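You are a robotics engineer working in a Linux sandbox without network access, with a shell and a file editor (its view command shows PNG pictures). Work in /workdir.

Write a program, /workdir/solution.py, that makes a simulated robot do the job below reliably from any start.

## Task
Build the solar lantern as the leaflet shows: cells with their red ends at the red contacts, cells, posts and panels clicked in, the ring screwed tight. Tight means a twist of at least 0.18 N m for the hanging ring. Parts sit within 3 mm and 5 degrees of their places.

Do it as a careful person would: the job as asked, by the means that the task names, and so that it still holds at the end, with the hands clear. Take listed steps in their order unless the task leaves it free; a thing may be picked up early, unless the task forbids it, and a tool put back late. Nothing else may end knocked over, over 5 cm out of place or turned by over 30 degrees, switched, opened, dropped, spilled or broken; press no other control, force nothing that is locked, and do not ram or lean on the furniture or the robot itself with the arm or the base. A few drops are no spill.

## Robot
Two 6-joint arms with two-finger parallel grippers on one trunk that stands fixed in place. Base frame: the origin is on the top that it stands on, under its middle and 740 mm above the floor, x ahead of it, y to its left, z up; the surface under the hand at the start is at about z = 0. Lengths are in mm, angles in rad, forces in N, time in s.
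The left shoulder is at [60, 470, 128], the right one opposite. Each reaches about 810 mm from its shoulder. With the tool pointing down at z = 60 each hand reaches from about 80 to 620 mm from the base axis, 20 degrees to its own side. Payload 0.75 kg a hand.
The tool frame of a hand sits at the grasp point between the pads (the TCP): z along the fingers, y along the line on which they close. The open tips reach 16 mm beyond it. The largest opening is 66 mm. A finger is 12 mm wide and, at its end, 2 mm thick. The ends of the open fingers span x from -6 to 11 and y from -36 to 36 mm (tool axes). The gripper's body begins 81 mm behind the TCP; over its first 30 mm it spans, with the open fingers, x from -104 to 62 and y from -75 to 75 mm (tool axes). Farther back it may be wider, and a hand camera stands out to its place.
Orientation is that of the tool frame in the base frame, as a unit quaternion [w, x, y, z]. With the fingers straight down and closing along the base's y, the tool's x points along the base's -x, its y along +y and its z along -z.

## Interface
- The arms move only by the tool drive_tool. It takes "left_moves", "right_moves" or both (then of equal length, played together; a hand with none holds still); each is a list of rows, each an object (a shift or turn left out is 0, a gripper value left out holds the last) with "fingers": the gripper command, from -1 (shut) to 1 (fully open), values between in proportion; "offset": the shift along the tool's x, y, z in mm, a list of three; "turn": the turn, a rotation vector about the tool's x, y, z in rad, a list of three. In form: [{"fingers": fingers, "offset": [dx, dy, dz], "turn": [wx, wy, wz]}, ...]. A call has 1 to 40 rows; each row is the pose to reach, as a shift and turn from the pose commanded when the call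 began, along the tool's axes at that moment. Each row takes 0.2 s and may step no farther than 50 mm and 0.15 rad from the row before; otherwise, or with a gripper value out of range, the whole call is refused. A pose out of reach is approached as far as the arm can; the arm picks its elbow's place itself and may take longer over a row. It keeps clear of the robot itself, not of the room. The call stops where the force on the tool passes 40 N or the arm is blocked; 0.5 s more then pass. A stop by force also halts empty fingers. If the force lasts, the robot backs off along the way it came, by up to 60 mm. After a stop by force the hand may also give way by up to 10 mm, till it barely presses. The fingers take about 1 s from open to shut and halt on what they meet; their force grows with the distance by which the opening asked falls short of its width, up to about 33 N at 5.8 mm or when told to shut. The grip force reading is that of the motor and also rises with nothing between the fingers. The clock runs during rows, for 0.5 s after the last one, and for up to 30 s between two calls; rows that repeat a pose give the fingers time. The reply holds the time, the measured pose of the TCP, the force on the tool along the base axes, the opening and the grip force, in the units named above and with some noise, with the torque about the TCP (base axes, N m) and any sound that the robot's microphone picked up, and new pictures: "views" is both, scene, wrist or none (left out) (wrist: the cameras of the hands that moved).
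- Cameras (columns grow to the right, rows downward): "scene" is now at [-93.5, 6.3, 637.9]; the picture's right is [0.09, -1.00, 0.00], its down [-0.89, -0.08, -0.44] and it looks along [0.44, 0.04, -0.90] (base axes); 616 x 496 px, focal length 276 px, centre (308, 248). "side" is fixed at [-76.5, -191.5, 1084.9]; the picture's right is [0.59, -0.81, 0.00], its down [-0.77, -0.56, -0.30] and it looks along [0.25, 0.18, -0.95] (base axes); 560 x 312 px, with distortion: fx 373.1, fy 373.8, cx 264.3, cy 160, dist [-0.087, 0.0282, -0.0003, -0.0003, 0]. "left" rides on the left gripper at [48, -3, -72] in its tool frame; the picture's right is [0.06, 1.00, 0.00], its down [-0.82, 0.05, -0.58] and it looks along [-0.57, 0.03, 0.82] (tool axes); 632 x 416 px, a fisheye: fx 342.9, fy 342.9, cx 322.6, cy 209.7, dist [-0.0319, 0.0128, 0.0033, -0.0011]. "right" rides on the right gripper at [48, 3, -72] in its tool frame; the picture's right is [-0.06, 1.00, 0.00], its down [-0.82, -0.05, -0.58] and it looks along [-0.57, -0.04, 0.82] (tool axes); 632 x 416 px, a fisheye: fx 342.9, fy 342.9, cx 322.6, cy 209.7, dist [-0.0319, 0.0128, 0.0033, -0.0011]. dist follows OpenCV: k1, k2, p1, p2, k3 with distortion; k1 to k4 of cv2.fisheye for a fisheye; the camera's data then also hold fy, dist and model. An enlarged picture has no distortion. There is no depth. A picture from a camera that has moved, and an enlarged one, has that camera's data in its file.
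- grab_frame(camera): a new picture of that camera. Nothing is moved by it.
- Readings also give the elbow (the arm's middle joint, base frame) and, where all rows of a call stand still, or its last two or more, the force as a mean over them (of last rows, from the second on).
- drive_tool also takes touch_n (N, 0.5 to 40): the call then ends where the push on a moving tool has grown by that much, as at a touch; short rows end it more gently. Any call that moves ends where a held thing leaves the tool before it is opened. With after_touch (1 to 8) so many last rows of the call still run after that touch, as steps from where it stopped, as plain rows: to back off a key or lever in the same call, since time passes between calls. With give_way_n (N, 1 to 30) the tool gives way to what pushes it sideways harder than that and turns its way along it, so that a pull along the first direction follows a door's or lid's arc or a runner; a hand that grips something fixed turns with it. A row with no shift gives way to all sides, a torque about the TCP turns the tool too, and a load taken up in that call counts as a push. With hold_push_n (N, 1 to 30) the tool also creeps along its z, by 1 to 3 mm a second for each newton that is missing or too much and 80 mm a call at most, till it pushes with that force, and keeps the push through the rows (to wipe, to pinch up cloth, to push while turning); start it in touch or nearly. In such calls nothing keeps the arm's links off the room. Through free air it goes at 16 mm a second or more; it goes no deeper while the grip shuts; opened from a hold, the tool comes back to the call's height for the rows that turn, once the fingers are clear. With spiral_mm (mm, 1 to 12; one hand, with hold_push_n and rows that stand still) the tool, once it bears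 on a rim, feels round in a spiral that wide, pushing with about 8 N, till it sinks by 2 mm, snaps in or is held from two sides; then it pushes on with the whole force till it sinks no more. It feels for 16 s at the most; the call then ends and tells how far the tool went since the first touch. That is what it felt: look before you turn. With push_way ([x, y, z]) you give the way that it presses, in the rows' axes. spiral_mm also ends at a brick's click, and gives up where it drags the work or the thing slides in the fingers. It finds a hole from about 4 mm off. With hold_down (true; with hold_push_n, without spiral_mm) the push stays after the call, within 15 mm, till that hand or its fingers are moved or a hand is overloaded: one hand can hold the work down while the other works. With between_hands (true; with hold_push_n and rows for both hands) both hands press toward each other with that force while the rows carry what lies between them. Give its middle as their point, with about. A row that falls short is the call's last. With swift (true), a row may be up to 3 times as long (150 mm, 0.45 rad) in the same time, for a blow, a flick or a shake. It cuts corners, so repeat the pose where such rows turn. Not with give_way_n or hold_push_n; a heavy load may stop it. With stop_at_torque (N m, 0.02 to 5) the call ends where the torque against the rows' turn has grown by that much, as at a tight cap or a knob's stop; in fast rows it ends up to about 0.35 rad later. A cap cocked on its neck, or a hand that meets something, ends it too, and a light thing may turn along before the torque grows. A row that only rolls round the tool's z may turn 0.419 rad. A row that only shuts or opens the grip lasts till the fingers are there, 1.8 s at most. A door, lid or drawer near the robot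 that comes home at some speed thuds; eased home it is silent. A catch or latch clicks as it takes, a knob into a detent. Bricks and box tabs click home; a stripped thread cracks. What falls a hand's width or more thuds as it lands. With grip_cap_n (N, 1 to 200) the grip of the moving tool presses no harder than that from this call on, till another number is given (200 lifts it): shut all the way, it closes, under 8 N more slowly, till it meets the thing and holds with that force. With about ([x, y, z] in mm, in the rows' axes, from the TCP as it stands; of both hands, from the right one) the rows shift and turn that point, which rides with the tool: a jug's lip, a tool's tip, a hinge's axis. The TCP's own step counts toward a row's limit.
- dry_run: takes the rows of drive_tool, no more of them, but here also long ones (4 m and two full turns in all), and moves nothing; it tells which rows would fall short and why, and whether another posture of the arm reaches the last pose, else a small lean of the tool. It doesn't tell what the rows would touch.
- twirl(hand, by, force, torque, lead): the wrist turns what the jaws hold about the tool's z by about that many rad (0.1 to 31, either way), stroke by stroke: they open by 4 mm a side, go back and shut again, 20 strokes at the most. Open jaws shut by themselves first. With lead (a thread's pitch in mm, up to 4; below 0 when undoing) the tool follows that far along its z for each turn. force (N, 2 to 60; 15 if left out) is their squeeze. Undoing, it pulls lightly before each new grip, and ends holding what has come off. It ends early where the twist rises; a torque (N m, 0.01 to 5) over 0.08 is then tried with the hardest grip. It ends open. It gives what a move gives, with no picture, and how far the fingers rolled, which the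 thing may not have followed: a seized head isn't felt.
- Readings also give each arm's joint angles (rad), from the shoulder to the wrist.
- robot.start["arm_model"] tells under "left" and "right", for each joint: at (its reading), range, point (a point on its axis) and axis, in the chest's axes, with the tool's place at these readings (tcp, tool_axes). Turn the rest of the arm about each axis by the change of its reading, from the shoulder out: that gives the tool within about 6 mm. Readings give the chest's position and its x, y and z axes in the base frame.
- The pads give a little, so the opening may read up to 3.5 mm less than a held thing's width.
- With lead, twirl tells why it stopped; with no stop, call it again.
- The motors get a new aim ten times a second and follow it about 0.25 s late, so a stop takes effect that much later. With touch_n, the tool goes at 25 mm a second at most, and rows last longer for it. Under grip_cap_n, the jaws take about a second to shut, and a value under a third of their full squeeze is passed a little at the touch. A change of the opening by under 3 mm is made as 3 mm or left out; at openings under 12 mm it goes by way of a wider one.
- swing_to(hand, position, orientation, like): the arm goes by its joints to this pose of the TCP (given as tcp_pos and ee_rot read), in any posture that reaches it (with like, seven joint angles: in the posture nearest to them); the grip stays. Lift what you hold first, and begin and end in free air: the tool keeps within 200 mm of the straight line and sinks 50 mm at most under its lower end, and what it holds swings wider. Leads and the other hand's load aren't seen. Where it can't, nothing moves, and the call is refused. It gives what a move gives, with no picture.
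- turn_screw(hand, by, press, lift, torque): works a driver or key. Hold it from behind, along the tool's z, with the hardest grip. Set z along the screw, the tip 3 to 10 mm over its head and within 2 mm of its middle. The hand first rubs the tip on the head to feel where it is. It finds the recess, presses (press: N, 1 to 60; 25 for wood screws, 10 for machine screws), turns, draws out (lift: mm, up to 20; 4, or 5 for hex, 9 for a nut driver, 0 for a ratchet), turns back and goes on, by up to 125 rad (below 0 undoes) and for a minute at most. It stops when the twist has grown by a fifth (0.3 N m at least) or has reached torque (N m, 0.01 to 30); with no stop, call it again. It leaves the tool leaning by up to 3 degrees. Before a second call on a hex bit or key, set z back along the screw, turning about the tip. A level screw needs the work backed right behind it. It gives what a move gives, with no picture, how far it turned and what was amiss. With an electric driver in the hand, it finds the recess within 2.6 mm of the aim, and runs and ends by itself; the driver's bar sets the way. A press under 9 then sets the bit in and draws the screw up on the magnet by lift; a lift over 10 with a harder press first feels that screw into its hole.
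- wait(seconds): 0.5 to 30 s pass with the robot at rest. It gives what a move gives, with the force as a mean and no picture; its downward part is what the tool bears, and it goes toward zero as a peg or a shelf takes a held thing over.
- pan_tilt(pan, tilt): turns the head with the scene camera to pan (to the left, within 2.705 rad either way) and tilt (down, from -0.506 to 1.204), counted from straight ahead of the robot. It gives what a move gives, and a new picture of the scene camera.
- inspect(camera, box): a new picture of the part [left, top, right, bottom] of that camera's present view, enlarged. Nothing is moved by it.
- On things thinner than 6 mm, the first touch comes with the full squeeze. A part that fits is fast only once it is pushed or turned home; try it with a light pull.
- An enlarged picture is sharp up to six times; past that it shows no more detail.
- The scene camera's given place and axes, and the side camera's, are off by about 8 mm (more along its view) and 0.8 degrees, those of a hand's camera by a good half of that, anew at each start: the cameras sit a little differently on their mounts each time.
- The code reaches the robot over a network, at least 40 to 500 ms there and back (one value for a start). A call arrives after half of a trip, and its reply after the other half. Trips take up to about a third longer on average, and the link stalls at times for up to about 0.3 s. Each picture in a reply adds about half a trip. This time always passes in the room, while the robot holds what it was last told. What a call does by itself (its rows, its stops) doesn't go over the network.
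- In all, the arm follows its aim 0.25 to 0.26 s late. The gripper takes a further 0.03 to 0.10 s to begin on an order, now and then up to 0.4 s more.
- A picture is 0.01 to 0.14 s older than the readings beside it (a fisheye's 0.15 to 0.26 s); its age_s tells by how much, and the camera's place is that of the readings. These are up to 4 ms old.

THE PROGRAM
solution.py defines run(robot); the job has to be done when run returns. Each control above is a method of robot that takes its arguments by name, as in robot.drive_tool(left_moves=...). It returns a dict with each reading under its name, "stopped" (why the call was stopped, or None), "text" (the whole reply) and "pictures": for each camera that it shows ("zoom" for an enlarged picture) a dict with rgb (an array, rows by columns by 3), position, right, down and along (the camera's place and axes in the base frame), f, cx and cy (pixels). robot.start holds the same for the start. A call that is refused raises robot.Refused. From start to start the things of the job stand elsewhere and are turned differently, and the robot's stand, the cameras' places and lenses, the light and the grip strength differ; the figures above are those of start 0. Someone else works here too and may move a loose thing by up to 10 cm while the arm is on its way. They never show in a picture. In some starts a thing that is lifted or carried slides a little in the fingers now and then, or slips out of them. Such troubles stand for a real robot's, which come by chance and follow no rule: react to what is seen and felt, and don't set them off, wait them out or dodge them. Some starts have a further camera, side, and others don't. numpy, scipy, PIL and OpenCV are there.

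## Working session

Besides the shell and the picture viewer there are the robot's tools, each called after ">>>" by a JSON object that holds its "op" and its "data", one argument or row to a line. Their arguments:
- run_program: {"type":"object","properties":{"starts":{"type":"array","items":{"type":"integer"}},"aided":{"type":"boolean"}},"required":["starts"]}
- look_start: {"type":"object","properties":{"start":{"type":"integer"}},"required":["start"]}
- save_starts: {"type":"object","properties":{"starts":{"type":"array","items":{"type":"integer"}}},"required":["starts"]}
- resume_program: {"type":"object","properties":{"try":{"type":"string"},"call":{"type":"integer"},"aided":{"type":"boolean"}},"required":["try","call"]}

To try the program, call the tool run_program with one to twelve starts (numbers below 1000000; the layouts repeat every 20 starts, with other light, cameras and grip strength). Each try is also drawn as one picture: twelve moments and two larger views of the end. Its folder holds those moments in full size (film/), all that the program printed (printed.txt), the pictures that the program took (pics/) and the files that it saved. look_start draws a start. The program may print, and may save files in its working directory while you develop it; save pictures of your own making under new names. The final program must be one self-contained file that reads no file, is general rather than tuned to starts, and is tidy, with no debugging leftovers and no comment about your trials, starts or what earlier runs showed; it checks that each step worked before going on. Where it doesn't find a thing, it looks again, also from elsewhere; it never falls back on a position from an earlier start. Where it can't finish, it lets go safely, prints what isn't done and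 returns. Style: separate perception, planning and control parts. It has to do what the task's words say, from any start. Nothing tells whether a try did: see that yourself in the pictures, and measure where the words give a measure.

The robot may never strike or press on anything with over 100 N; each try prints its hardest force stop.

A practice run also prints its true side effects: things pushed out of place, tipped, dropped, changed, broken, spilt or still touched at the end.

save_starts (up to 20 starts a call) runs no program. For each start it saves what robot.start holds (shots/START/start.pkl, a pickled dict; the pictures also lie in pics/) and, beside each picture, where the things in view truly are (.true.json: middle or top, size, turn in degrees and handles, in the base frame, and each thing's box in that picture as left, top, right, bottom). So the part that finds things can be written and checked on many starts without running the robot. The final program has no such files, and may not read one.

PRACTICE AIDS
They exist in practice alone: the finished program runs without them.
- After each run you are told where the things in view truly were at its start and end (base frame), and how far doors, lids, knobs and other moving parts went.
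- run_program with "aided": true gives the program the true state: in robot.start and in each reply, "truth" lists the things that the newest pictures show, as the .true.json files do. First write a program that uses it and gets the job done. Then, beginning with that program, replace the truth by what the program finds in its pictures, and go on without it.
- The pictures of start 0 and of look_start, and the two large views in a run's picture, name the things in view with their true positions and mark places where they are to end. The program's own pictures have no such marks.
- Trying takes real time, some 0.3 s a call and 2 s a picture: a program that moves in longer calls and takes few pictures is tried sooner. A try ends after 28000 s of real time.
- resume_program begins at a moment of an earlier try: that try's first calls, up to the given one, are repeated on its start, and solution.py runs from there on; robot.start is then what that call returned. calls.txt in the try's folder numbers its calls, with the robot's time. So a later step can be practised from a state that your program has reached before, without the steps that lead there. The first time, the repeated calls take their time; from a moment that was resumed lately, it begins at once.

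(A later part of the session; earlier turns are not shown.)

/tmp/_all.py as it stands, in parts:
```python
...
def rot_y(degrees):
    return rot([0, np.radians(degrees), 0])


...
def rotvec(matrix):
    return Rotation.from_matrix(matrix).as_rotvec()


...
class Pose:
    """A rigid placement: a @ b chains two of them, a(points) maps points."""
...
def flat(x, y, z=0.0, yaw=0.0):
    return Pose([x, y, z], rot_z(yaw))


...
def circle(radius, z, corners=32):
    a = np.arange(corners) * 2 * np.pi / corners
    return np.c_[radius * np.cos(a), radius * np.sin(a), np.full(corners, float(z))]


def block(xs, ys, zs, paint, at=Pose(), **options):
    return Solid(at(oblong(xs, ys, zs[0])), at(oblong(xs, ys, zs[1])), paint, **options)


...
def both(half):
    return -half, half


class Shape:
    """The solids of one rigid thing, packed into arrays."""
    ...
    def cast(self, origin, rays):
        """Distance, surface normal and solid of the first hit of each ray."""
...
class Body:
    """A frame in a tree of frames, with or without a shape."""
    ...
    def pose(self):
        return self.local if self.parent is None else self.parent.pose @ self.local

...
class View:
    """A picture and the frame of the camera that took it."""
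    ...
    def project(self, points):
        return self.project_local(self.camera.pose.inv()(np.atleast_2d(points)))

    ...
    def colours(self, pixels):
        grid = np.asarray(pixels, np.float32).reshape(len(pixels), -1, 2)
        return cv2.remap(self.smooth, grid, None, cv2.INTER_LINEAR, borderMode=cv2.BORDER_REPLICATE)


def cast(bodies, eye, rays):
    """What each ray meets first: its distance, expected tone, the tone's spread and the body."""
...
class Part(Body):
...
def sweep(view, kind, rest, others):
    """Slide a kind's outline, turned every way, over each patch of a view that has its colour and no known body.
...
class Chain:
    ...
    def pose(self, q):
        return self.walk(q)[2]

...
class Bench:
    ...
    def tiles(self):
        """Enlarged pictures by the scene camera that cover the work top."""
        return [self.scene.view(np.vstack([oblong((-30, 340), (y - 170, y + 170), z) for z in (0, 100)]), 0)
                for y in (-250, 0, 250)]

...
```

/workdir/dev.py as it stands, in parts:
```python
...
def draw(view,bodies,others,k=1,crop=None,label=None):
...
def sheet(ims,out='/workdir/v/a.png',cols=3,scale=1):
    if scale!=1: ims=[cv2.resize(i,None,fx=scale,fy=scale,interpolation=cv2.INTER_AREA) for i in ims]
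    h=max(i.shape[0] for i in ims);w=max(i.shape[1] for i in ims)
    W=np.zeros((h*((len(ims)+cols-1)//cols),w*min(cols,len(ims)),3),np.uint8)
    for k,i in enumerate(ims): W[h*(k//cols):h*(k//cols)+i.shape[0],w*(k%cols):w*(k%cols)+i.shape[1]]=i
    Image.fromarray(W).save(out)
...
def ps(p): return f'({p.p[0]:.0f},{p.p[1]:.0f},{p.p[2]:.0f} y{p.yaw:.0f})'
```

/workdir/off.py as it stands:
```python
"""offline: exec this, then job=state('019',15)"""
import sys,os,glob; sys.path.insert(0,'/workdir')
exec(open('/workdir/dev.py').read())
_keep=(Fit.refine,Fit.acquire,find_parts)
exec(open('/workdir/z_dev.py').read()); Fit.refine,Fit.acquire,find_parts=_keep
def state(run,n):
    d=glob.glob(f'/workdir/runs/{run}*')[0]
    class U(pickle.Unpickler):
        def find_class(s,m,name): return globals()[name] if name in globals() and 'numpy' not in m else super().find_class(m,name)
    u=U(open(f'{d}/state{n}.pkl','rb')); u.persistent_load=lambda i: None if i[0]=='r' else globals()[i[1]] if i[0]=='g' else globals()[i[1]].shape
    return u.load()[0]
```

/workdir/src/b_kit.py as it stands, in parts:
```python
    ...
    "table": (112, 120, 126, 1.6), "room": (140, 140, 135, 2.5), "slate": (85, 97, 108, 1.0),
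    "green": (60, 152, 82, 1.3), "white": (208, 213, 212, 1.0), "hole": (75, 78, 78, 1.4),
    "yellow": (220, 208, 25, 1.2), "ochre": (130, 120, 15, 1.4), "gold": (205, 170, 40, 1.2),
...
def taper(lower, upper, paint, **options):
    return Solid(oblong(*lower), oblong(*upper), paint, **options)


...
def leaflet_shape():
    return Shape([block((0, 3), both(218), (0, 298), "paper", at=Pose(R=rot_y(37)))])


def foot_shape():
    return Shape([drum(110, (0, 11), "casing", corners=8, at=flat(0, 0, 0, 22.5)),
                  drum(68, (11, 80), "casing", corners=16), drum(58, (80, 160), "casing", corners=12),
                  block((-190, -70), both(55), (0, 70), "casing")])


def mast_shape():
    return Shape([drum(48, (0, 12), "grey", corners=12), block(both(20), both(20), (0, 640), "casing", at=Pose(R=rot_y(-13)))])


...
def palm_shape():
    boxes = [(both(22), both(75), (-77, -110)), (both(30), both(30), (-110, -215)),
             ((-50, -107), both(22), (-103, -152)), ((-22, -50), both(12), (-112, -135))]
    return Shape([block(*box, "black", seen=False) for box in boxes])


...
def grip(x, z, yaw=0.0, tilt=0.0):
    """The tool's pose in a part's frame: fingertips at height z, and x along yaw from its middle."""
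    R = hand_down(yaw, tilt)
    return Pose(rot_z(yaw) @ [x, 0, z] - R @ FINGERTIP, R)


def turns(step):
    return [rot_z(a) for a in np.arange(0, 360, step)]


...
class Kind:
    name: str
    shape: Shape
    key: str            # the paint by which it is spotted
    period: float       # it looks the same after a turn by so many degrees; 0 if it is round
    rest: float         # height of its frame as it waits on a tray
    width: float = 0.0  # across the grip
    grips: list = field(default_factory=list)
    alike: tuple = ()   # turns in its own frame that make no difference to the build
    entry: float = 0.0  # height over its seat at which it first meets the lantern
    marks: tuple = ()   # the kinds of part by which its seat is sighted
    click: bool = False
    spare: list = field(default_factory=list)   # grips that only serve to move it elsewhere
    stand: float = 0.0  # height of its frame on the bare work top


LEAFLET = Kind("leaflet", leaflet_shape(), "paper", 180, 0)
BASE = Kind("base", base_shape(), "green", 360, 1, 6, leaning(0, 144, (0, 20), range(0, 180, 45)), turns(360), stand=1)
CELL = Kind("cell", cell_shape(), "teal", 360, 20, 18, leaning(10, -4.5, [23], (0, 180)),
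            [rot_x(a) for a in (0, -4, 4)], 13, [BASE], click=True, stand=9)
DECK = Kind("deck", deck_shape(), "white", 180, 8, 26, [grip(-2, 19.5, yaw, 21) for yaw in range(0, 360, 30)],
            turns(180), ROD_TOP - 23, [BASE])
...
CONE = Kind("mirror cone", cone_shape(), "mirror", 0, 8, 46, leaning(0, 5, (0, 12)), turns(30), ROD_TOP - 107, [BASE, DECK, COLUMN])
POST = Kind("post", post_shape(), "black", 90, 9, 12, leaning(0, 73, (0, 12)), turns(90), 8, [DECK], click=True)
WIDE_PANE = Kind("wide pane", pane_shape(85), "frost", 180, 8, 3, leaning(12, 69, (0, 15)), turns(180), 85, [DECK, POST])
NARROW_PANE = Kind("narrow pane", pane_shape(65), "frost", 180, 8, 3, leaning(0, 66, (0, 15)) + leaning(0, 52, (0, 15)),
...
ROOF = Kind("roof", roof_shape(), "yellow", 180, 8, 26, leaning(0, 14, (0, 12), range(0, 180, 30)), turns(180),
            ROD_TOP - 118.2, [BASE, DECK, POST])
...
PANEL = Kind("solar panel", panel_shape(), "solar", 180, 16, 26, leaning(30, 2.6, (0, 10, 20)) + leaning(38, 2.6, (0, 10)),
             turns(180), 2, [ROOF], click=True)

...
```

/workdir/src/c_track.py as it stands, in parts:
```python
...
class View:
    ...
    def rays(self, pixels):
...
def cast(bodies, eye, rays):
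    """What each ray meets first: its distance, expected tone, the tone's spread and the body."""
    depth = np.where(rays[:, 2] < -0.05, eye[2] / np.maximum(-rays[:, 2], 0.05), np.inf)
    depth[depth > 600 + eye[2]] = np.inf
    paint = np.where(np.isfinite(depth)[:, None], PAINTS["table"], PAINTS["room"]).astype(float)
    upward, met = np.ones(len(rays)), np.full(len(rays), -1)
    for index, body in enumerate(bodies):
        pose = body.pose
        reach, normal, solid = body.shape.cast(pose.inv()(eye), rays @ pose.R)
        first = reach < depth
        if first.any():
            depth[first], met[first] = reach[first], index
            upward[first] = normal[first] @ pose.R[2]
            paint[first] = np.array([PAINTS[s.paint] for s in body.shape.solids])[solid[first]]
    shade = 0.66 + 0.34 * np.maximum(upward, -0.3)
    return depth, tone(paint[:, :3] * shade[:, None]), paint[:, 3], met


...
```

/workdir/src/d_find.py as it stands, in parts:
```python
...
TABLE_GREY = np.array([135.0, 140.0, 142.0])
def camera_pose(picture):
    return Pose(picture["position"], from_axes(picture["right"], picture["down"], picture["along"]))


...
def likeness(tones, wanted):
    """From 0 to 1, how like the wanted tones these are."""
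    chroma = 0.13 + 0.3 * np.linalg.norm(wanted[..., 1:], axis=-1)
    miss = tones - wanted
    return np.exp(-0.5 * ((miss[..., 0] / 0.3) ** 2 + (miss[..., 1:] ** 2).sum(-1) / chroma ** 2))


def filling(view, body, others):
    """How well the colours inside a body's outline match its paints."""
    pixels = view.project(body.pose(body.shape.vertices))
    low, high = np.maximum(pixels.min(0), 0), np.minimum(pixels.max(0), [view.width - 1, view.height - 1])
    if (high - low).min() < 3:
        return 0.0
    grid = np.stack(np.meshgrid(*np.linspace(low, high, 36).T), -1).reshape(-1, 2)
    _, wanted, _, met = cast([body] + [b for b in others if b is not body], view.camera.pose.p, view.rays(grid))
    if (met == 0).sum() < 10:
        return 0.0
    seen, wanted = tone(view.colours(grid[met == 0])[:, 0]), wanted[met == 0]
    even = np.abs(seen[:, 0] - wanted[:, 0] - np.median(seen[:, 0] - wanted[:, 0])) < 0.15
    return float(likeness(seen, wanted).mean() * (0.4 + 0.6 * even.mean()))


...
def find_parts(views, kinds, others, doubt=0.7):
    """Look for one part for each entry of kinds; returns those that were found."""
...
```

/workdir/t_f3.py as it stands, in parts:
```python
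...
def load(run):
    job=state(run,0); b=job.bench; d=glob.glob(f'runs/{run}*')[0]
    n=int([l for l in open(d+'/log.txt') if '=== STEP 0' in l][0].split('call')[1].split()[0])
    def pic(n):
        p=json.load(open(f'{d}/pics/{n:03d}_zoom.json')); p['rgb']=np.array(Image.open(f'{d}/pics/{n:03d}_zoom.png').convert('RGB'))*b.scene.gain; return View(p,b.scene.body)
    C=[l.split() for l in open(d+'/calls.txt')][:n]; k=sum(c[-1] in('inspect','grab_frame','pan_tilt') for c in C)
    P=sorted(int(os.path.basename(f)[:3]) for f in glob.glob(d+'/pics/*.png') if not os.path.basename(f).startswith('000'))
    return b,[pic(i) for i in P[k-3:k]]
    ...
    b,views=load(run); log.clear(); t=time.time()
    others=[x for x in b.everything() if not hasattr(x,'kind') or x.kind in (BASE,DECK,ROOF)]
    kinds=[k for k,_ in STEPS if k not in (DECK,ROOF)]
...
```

```bash
cd /workdir && cp -r src old/src_024 && python3 - <<'E'
import re
def sub(f,a,b,n=1):
    s=open(f).read(); assert a in s,(f,a); open(f,'w').write(s.replace(a,b) if n==0 else s.replace(a,b,n))
k='src/b_kit.py'
sub(k,'block(both(20), both(20), (0, 640), "casing", at=Pose(R=rot_y(-13)))])','\n                  block(both(20), both(20), (0, 450), "casing", at=Pose(R=rot_y(-13)))])')
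sub(k,'corners=12), \n','corners=12),\n')
sub(k,'''             ((-50, -107), both(22), (-103, -152)), ((-22, -50), both(12), (-112, -135))]
    return Shape([block(*box, "black", seen=False) for box in boxes])''','''             ((-50, -107), both(22), (-103, -152))]
    bracket = taper(((-20, -22), both(12), -81), ((-20, -90), both(12), -106), "black", seen=False)
    return Shape([block(*box, "black", seen=False) for box in boxes] + [bracket])''')
sub(k,'grip(-2, 19.5, yaw, 21)','grip(-2, 20.5, yaw, 29)')
sub(k,'''    click: bool = False
''','''    click: float = 0.0  # the hardest push, in N, that its click fit may take; 0 if it has none
    hover: float = 10.0  # height over its entry from which it is sighted
''')
sub(k,'13, [BASE], click=True, stand=9','13, [BASE], click=34, stand=9')
sub(k,'8, [DECK], click=True)','8, [DECK], click=22, hover=22)')
sub(k,'2, [ROOF], click=True)','2, [ROOF], click=30)')
sub(k,'''    stand: float = 0.0  # height of its frame on the bare work top''','''    stand: float = 0.0  # height of its frame on the bare work top; None if it would topple there''')
sub(k,'turns(180), 85, [DECK, POST])','turns(180), 85, [DECK, POST], stand=None)',0)
d='src/d_find.py'
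sub(d,'''    return np.exp(-0.5 * ((miss[..., 0] / 0.3) ** 2 + (miss[..., 1:] ** 2).sum(-1) / chroma ** 2))''','''    brightness = np.where(miss[..., 0] < 0, 0.42, 0.3)     # shadows darken
    return np.exp(-0.5 * ((miss[..., 0] / brightness) ** 2 + (miss[..., 1:] ** 2).sum(-1) / chroma ** 2))''')
sub(d,'''    even = np.abs(seen[:, 0] - wanted[:, 0] - np.median(seen[:, 0] - wanted[:, 0])) < 0.15''','''    even = np.abs(seen[:, 0] - wanted[:, 0] - np.median(seen[:, 0] - wanted[:, 0])) < 0.15 * spreads[met == 0]''')
sub(d,'''    _, wanted, _, met = cast(''','''    _, wanted, spreads, met = cast(''')
E
cat > t_l.py <<'E'
exec(open('/workdir/off.py').read())
ims=[]
for d in sorted(glob.glob('runs/008_*'))+sorted(glob.glob('runs/024_*')):
    if '008' in d:
        D=pickle.load(open(d+'/tiles.pkl','rb')); w=D['whole']; tiles=D['tiles']
    else:
        def raw(n):
            p=json.load(open(d+'/pics/'+n+'.json')); p['rgb']=np.array(Image.open(d+'/pics/'+n+'.png').convert('RGB')); return p
        w=raw('006_scene'); tiles=[raw(f'{i:03d}_zoom') for i in (8,9,10)]
    cam=Body(local=camera_pose(w)); v=View(w,cam)
    g=TABLE_GREY/np.median(v.colours(v.project(np.vstack([circle(r,0) for r in(80,95,110)])+[200,0,0]))[:,0],axis=0)
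    views=[View(dict(p,rgb=p['rgb']*g),cam) for p in tiles]; W=View(dict(w,rgb=w['rgb']*g),cam)
    fixed=[Body(foot_shape(),flat(60,y)) for y in(470,-470)]+[Body(mast_shape(),flat(22,0))]
    log=[]
    if '_c' not in globals(): _c=confirm
    def confirm(view,part,others,*a):
        m=_c(view,part,others,*a); log.append((m,filling(view,part,others),part)); return m
    F=find_parts(views,[BASE,DECK,ROOF],fixed,12)+find_parts([W],[LEAFLET],fixed,12)
    print(d[5:],' | '.join(k.name+' '+' '.join(f"{'*' if p in F else ''}{m:.2f}/{f:.2f}" for m,f,p in sorted(log,key=lambda e:-e[0]) if p.kind is k)[:31] for k in (BASE,DECK,ROOF,LEAFLET)),[np.degrees(rotvec(flat(0,0,0,p.pose.yaw).R.T@p.pose.R)) for p in F if p.kind is LEAFLET],[p.pose.p for p in F if p.kind is LEAFLET])
    ims.append(draw(W,F,F+fixed))
sheet(ims[-4:],cols=2)
E
python3 t_l.py
```

```text
008_start11 base *0.64/0.53 0.21/0.40 0.21/0.37  | deck *0.96/0.93 0.96/0.94 0.52/0.72  | roof *0.65/0.66 0.32/0.59 0.32/0.59  | leaflet *0.80/0.65 0.79/0.65 0.79/0.65  [array([-3.74, -2.5 , -0.08])] [array([355.35, 102.04,   8.14])]
008_start13 base *0.65/0.53 0.18/0.41 0.17/0.35  | deck *0.95/0.93 0.19/0.28 0.18/0.27  | roof *0.61/0.68 0.31/0.65 0.28/0.62  | leaflet *0.82/0.67 0.43/0.59 0.35/0.78  [array([-3.84, -3.89, -0.13])] [array([384.16,  44.86,   0.92])]
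008_start16 base *0.64/0.51 0.20/0.40 0.18/0.35  | deck *0.95/0.94 0.35/0.70 0.20/0.22  | roof *0.66/0.69 0.29/0.56 0.27/0.50  | leaflet *0.77/0.65 0.69/0.63 0.38/0.73  [array([ 2.6 , -5.02,  0.11])] [array([395.6 ,  50.37,   4.37])]
008_start2 base *0.59/0.49 0.21/0.41 0.17/0.32  | deck *0.94/0.92 0.40/0.70 0.34/0.72  | roof *0.61/0.67 0.33/0.57 0.31/0.58  | leaflet *0.53/0.65 0.52/0.62 0.42/0.60  [array([-4.98,  0.11,  0.  ])] [array([480.42,  85.9 , -16.79])]
008_start3 base *0.60/0.52 0.23/0.37 0.21/0.34  | deck *0.94/0.91 0.45/0.63 0.36/0.61  | roof *0.60/0.65 0.34/0.62 0.29/0.55  | leaflet *0.81/0.65 0.81/0.65 0.73/0.65  [array([-2.88, -4.28, -0.11])] [array([356.32,   8.26,  -6.7 ])]
008_start5 base *0.65/0.53 0.21/0.41 0.20/0.41  | deck *0.95/0.93 0.45/0.72 0.36/0.71  | roof *0.64/0.66 0.32/0.59 0.28/0.55  | leaflet *0.77/0.65 0.77/0.65 0.76/0.66  [array([-0.7 , -6.21, -0.04])] [array([364.  ,  99.22,   3.11])]
024_start0 base *0.57/0.55 0.16/0.36 0.16/0.36  | deck *0.94/0.91 0.29/0.57 0.23/0.53  | roof *0.54/0.69 0.52/0.57 0.52/0.57  | leaflet *0.78/0.63 0.60/0.63 0.54/0.63  [array([-4.39, -4.69, -0.18])] [array([394.58,  13.03,  -0.94])]
024_start10 base *0.55/0.54 0.17/0.39 0.15/0.33  | deck *0.96/0.93 0.47/0.67 0.37/0.63  | roof *0.58/0.59 0.37/0.69 0.30/0.64  | leaflet *0.81/0.65 0.81/0.65 0.66/0.63  [array([-2.22, -4.3 , -0.08])] [array([384.29, 120.12,   0.69])]
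024_start12 base 0.38/0.43 0.38/0.43 0.38/0.43 0 | deck *0.95/0.93 0.41/0.64 0.41/0.63  | roof *0.63/0.52 0.58/0.54 0.26/0.51  | leaflet *0.82/0.67 0.82/0.67 0.51/0.60  [array([-1.23, -3.73, -0.04])] [array([376.36,  88.38, -13.82])]
024_start17 base *0.48/0.41 0.46/0.44 0.42/0.40  | deck *0.95/0.92 0.50/0.63 0.36/0.71  | roof *0.63/0.73 0.37/0.71 0.27/0.60  | leaflet *0.64/0.64 0.62/0.65 0.62/0.65  [array([-0.16, -3.72, -0.01])] [array([358.09, -31.82,   3.08])]
```

View /workdir/v/a.png

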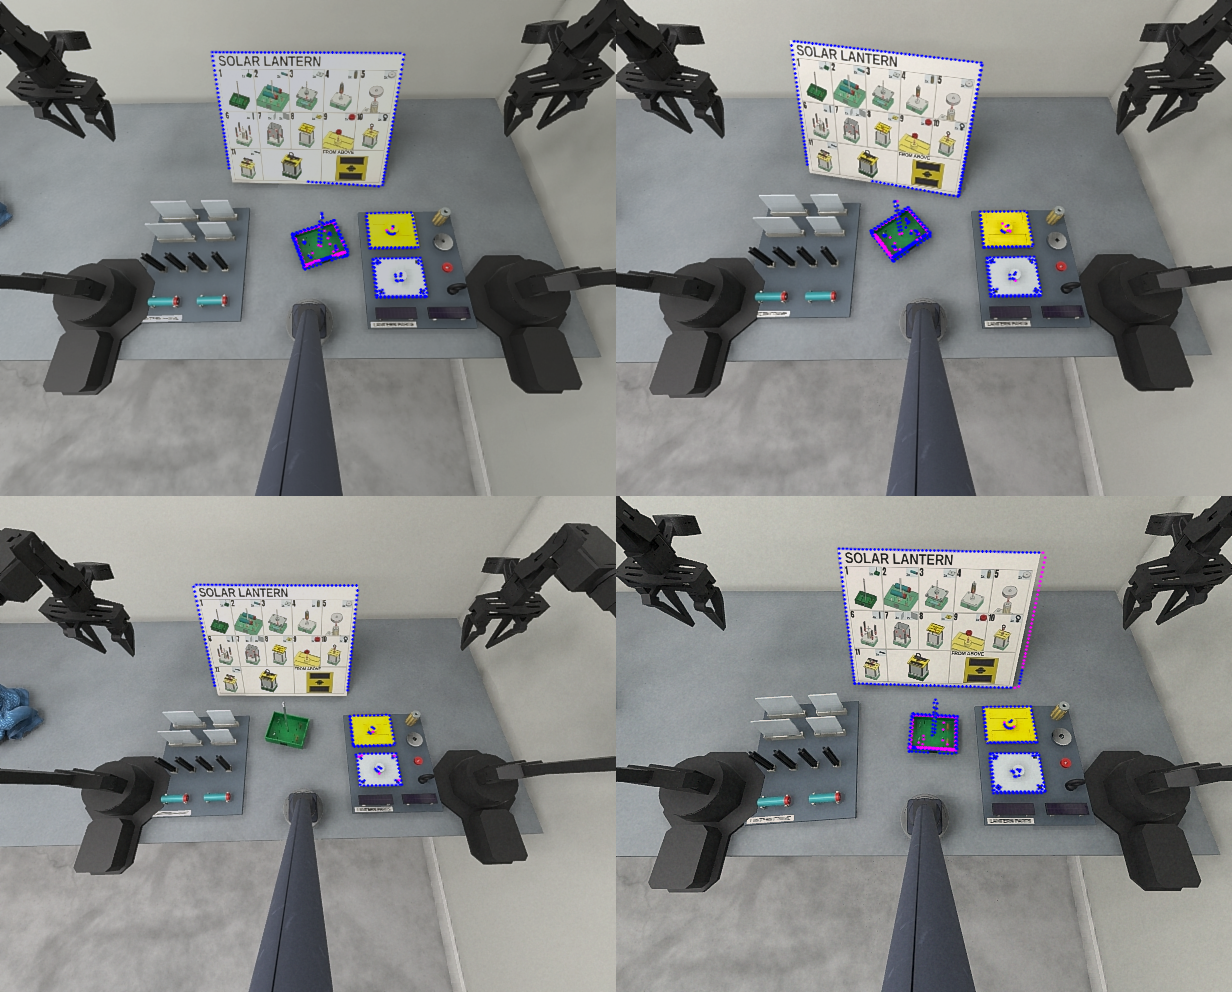

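```bash
cd /workdir && python3 - <<'E'
import json,glob,pickle
seen=set()
for f in sorted(glob.glob('shots/*/pics/*.true.json')):
    for t in json.load(open(f))['things']:
        if ('leaflet' in t['name'] or 'board' in t['name']) and (f.split('/')[1],t['name']) not in seen:
            seen.add((f.split('/')[1],t['name']))
            if len(seen)<16: print(f.split('/')[1],t['name'],t['centre'],t['size'],t['yaw'],t['tilt'],t['foot_top_z'])
E
cat > t_a.py <<'E'
exec(open('/workdir/off.py').read())
for st in (12,17,0,10):
    d=f'runs/024_start{st}/pics/'
    def raw(n):
        p=json.load(open(d+n+'.json')); p['rgb']=np.array(Image.open(d+n+'.png').convert('RGB')); return p
    body=Body(local=camera_pose(raw('006_scene'))); whole=View(raw('007_scene'),body)
    gain=TABLE_GREY/np.median(whole.colours(whole.project(np.array([200,0,0])+np.vstack([circle(r,0) for r in (80,95,110)])))[:,0],axis=0)
    v=View(dict(raw('009_zoom'),rgb=raw('009_zoom')['rgb']*gain),body)
    P=Part(BASE,max(sweep(v,BASE,flat(0,0,1),[]),key=lambda e:e[0])[1]); m=confirm(v,P,[],12)
    pts=[[0,30,5],[0,-30,5],[45,0,5],[-45,0,5],[15,0,5],[0,-46,6],[30,-46,14],[0,43,15],[54.5,0,26]]
    print(st,round(m,2),round(filling(v,P,[]),2),v.colours(v.project(P.pose(pts)))[:,0].astype(int).tolist())
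E
python3 t_a.py
```

```text
12 0.38 0.43 [[38, 128, 67], [46, 132, 72], [41, 122, 65], [37, 109, 59], [43, 145, 76], [28, 40, 33], [41, 112, 66], [3, 93, 40], [54, 157, 87]]
17 0.53 0.41 [[53, 105, 68], [41, 125, 69], [37, 116, 61], [39, 95, 55], [40, 134, 70], [25, 39, 32], [38, 99, 59], [70, 104, 83], [36, 150, 78]]
0 0.57 0.55 [[39, 128, 67], [45, 126, 69], [38, 118, 62], [45, 91, 56], [42, 121, 65], [31, 36, 32], [41, 83, 54], [5, 71, 29], [35, 146, 75]]
10 0.55 0.54 [[39, 129, 68], [44, 135, 73], [38, 119, 63], [44, 92, 57], [45, 127, 69], [27, 38, 31], [38, 82, 52], [1, 70, 26], [39, 145, 78]]
```

```bash
cd /workdir && sed -i 's/"green": (60, 152, 82, 1.3)/"green": (46, 138, 73, 1.3)/' src/b_kit.py && grep -h -o "lantern leaflet[^;]*" runs/*/printed.txt | head -3; cat > t_a.py <<'E'
exec(open('/workdir/off.py').read())
data=[]
for r in ('024_start0','024_start10','018_start6','018_start3'):
    b=state(r,0).bench; L=[f for f in b.fixtures if hasattr(f,'kind')]
    if not L: continue
    L=L[0]; v=b.scene.whole; px=v.project(L.pose(L.shape.vertices[[0,3,7,4]])); print(r,ps(L.pose),L.centre,px.round(0).tolist())
    data.append((v,px,L))
def res(x):
    W,H,lean,z0=x[:4]; out=[(z0+H*np.cos(np.radians(lean))/2-133)]
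    c=np.array([[0,-W/2,0],[0,W/2,0],[0,W/2,H],[0,-W/2,H]])@rot_y(lean).T
    for (v,px,L),p in zip(data,x[4:].reshape(-1,3)): out+=list((v.project(flat(p[0],p[1],z0,p[2])(c))-px).ravel())
    return np.array(out)
r=least_squares(res,np.r_[436,298,33,0,np.concatenate([[*L.pose.p[:2],L.pose.yaw] for _,_,L in data])]); print(r.x,r.fun.round(1))
E
python3 t_a.py
```

```text
024_start0 (392.8,17.1,-0.1 y-6.5 l5.9) [475.58  16.48 123.79] [[380.0, 186.0], [228.0, 180.0], [207.0, 57.0], [398.0, 53.0]]
024_start10 (382.9,115.6,6.0 y-13.8 l5.6) [462.59 102.02 131.17] [[341.0, 193.0], [191.0, 168.0], [172.0, 40.0], [363.0, 59.0]]
018_start6 (352.1,134.3,11.8 y-9.3 l1.1) [443.69 120.81 128.57] [[342.0, 197.0], [170.0, 177.0], [149.0, 35.0], [361.0, 50.0]]
018_start3 (358.2,-0.0,0.3 y-5.5 l5.5) [440.87  -0.2  124.21] [[371.0, 204.0], [239.0, 198.0], [223.0, 92.0], [389.0, 93.0]]
[426.97 295.09  34.73  11.76 381.8   11.72  -1.48 378.62 113.08 -10.35 353.3  131.19  -8.71 347.73  -4.28  -1.26] [ 0.   0.3 -1.8 -1.2  2.7  0.1 -2.6  0.6  1.3  0.  -2.1 -1.8  1.4  1.2 -0.6  0.2  1.3 -0.6 -0.7  2.3 -0.2 -1.  -0.1 -0.3  1.3 -0.1 -1.3 -0.7  2.2  0.7 -1.9 -0.1  0.9]
```

```bash
cd /workdir && sed -i 's/block((0, 3), both(218), (0, 298), "paper", at=Pose(R=rot_y(37)))/block((0, 2), both(214), (0, 296), "paper", at=Pose(R=rot_y(35)))/; s/LEAFLET = Kind("leaflet", leaflet_shape(), "paper", 180, 0)/LEAFLET = Kind("leaflet", leaflet_shape(), "paper", 180, 12)/' src/b_kit.py && python3 t_l.py | cut -c1-260 && python3 t_f3.py 024_start10 024_start17 | cut -c1-150
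```

```text
008_start11 base *0.67/0.60 0.22/0.45 0.22/0.45  | deck *0.96/0.93 0.96/0.94 0.52/0.72  | roof *0.65/0.66 0.32/0.59 0.32/0.59  | leaflet *0.80/0.65 0.80/0.65 0.62/0.66  [array([-2.68, -1.21, -0.03])] [array([350.23,  99.49,  14.72])]
008_start13 base *0.68/0.59 0.21/0.45 0.18/0.28  | deck *0.95/0.93 0.19/0.28 0.18/0.27  | roof *0.61/0.68 0.31/0.65 0.28/0.62  | leaflet *0.81/0.67 0.66/0.67 0.48/0.62  [array([-3.03, -0.92, -0.02])] [array([374.75,  38.72,   5.65])]
008_start16 base *0.67/0.59 0.20/0.44 0.19/0.39  | deck *0.95/0.94 0.35/0.70 0.20/0.22  | roof *0.66/0.69 0.29/0.56 0.27/0.50  | leaflet *0.81/0.66 0.59/0.64 0.44/0.61  [array([ 0.13,  0.05, -0.  ])] [array([381.04,  53.01,  14.5 ])]
008_start2 base *0.63/0.56 0.22/0.45 0.22/0.40  | deck *0.94/0.92 0.40/0.70 0.34/0.72  | roof *0.61/0.67 0.33/0.57 0.31/0.58  | leaflet *0.80/0.65 0.59/0.62 0.51/0.62  [array([-1.86, -3.29, -0.05])] [array([370.53, 112.28,  23.15])]
008_start3 base *0.63/0.59 0.25/0.32 0.21/0.41  | deck *0.94/0.91 0.45/0.63 0.36/0.61  | roof *0.60/0.65 0.34/0.62 0.29/0.55  | leaflet *0.81/0.66 0.78/0.66 0.48/0.63  [array([ 0.53,  0.35, -0.  ])] [array([340.08,   0.5 ,   5.6 ])]
008_start5 base *0.68/0.59 0.23/0.45 0.22/0.45  | deck *0.95/0.93 0.45/0.72 0.36/0.71  | roof *0.64/0.66 0.32/0.59 0.28/0.55  | leaflet *0.81/0.66 0.47/0.60 0.44/0.81  [array([-2.67, -2.03, -0.05])] [array([339.46,  99.06,  19.87])]
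024_start0 base *0.60/0.61 0.17/0.36 0.17/0.40  | deck *0.94/0.91 0.29/0.57 0.23/0.53  | roof *0.54/0.69 0.52/0.57 0.52/0.57  | leaflet *0.79/0.63 0.63/0.63 0.43/0.56  [array([-1.48,  0.21,  0.  ])] [array([380.64,   6.12,   9.57])]
024_start10 base *0.61/0.60 0.14/0.37 0.14/0.38  | deck *0.96/0.93 0.47/0.67 0.37/0.63  | roof *0.58/0.59 0.37/0.69 0.30/0.64  | leaflet *0.81/0.65 0.67/0.62 0.52/0.75  [array([-1.69, -2.31, -0.03])] [array([377.18, 116.96,   6.66])]
024_start12 base 0.38/0.45 0.38/0.45 0.38/0.45 0 | deck *0.95/0.93 0.41/0.64 0.41/0.63  | roof *0.63/0.52 0.58/0.54 0.26/0.51  | leaflet *0.82/0.67 0.82/0.67 0.69/0.65  [array([-1.7 , -2.93, -0.04])] [array([366.81,  87.68,  -5.49])]
024_start17 base *0.55/0.44 0.49/0.44 0.43/0.42  | deck *0.95/0.92 0.50/0.63 0.36/0.71  | roof *0.63/0.73 0.37/0.71 0.27/0.60  | leaflet *0.79/0.66 0.66/0.64 0.50/0.59  [array([ 0.01,  0.64, -0.  ])] [array([357.74, -25.45,   5.84])]
024_start10 14 11s
   cell *0.73/0.60(57,339) *0.65/0.54(57,229) 0.42/0.61(42,321)
   LED column *0.63/0.47(246,-330)
   mirror cone *0.66/0.56(187,-329)
   post *0.68/0.52(139,311) *0.67/0.54(139,261) *0.67/0.55(139,362) *0.65/0.50(138,211) 0.34/0.33(50,-307) 0.25/0.34(57,-321)
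   wide pane *0.90/0.90(222,342) *0.88/0.85(283,342) 0.64/0.78(283,241) 0.60/0.65(221,241) 0.59/0.65(221,222) 0.47/0.41(228,302)
   narrow pane *0.92/0.86(221,231) *0.90/0.86(283,231) 0.83/0.90(222,333) 0.81/0.85(283,333)
   seal *0.80/0.74(122,-329)
   ring *0.78/0.68(67,-329) 0.41/0.48(148,268) 0.41/0.45(145,323) 0.39/0.43(147,370) 0.36/0.39(157,284) 0.29/0.37(159,386)
   solar panel 0.37/0.24(158,-209) 0.37/0.24(158,-209) 0.35/0.24(158,-208) 0.35/0.24(158,-208) 0.33/0.23(158,-194) 0.33/0.23(158,-194) 0.28/0.22(157,-
024_start17 15 12s
   cell *0.73/0.58(41,326) *0.73/0.59(49,216)
   LED column *0.64/0.48(258,-332)
   mirror cone *0.69/0.52(198,-331) 0.39/0.45(395,13) 0.25/0.48(365,-90)
   post *0.66/0.53(121,354) *0.65/0.50(128,254) *0.65/0.49(124,304) *0.64/0.49(131,204) 0.27/0.29(111,287) 0.25/0.35(70,-328)
   wide pane *0.86/0.88(205,342) *0.85/0.86(267,346) 0.64/0.76(274,246) 0.59/0.64(212,241) 0.55/0.61(206,218)
   narrow pane *0.91/0.85(213,231) *0.89/0.86(275,236) 0.83/0.87(206,332) 0.55/0.65(206,217)
   seal *0.83/0.74(133,-331)
   ring *0.77/0.67(78,-331) 0.41/0.44(134,263) 0.39/0.43(139,208) 0.35/0.32(151,224) 0.33/0.40(127,311) 0.32/0.34(144,327)
   solar panel *0.92/0.85(24,-309) 0.54/0.64(24,-283) 0.33/0.26(167,-204) 0.33/0.26(167,-204) 0.32/0.26(167,-220) 0.32/0.26(167,-220) 0.31/0.26(168,-2
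```

```bash
cd /workdir && python3 - <<'E'
def sub(f,a,b,n=1):
    s=open(f).read(); assert a in s,(f,a); open(f,'w').write(s.replace(a,b) if n==0 else s.replace(a,b,n))
sub('src/c_track.py','''    depth = np.where(rays[:, 2] < -0.05, eye[2] / np.maximum(-rays[:, 2], 0.05), np.inf)
    depth[depth > 600 + eye[2]] = np.inf
    paint = np.where(np.isfinite(depth)[:, None], PAINTS["table"], PAINTS["room"]).astype(float)
    upward, met = np.ones(len(rays)), np.full(len(rays), -1)
''','''    on_table = -rays[:, 2:] * (600 + eye[2]) > eye[2]
    paint = np.where(on_table, PAINTS["table"], PAINTS["room"]).astype(float)
    depth, upward, met = np.full(len(rays), np.inf), np.ones(len(rays)), np.full(len(rays), -1)
''')
sub('t_f3.py',"    others=[x","    b.fixtures[2].shape=mast_shape()\n    others=[x")
E
python3 t_l.py | cut -c1-160 && python3 t_f3.py 024_start10 024_start17 024_start0 018_start6 018_start3 | grep -E "start|panel" | cut -c1-150
```

```text
008_start11 base *0.67/0.60 0.22/0.45 0.22/0.45  | deck *0.96/0.93 0.96/0.94 0.53/0.72  | roof *0.65/0.66 0.38/0.58 0.38/0.58  | leaflet *0.80/0.65 0.80/0.65 0.
008_start13 base *0.68/0.59 0.22/0.45 0.19/0.39  | deck *0.95/0.93 0.19/0.28 0.18/0.27  | roof *0.61/0.68 0.29/0.61 0.28/0.62  | leaflet *0.81/0.68 0.66/0.67 0.
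008_start16 base *0.67/0.59 0.20/0.44 0.19/0.39  | deck *0.95/0.94 0.35/0.71 0.20/0.22  | roof *0.66/0.69 0.29/0.56 0.27/0.50  | leaflet *0.81/0.66 0.59/0.64 0.
008_start2 base *0.63/0.56 0.36/0.50 0.22/0.45  | deck *0.94/0.92 0.39/0.71 0.34/0.72  | roof *0.61/0.67 0.31/0.58 0.28/0.57  | leaflet *0.80/0.65 0.59/0.62 0.5
008_start3 base *0.64/0.59 0.25/0.51 0.23/0.46  | deck *0.94/0.91 0.45/0.63 0.36/0.61  | roof *0.60/0.65 0.34/0.62 0.29/0.55  | leaflet *0.81/0.66 0.78/0.66 0.5
008_start5 base *0.68/0.59 0.36/0.51 0.23/0.45  | deck *0.95/0.93 0.45/0.72 0.36/0.71  | roof *0.64/0.66 0.32/0.59 0.28/0.55  | leaflet *0.81/0.66 0.53/0.75 0.4
024_start0 base *0.62/0.60 0.20/0.41 0.19/0.41  | deck *0.94/0.91 0.29/0.57 0.23/0.53  | roof *0.54/0.69 0.52/0.57 0.52/0.57  | leaflet *0.79/0.63 0.63/0.63 0.4
024_start10 base *0.62/0.58 0.25/0.48 0.19/0.39  | deck *0.96/0.93 0.47/0.67 0.37/0.63  | roof *0.58/0.59 0.37/0.70 0.30/0.64  | leaflet *0.81/0.65 0.67/0.62 0.
024_start12 base *0.56/0.57 0.37/0.52 0.20/0.37  | deck *0.95/0.92 0.41/0.64 0.41/0.63  | roof *0.64/0.68 0.64/0.68 0.62/0.68  | leaflet *0.82/0.67 0.82/0.67 0.
024_start17 base *0.67/0.59 0.22/0.41 0.22/0.42  | deck *0.95/0.92 0.50/0.63 0.36/0.71  | roof *0.63/0.74 0.34/0.73 0.29/0.58  | leaflet *0.79/0.66 0.66/0.64 0.
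024_start10 16 11s
   solar panel *0.94/0.88(14,-190) *0.90/0.81(14,-306) 0.49/0.58(14,-256) 0.49/0.58(14,-240) 0.48/0.58(14,-280) 0.48/0.59(9,-170) 0.37/0.24(158,-209) 
024_start17 16 11s
   solar panel *0.94/0.88(24,-193) *0.90/0.82(24,-309) 0.53/0.60(24,-283) 0.49/0.61(24,-259) 0.48/0.61(24,-275) 0.33/0.26(167,-204) 0.32/0.26(167,-220
024_start0 16 12s
   solar panel *0.93/0.86(23,-193) *0.90/0.81(22,-309) 0.50/0.60(22,-268) 0.49/0.60(22,-267) 0.38/0.24(166,-214) 0.37/0.24(166,-219) 0.37/0.24(166,-21Traceback (most recent call last):
  File "/workdir/t_f3.py", line 18, in <module>
    others=[x for x in b.everything() if not hasattr(x,'kind') or x.kind in (BASE,DECK,ROOF)]
                       ~~~~~~~~~~~~^^
  File "/tmp/_all.py", line 1559, in everything
    return self.fixtures + self.parts + [body for hand in self.hands for body in hand.bodies]
                                                          ^^^^^^^^^^
AttributeError: 'Bench' object has no attribute 'hands'
```

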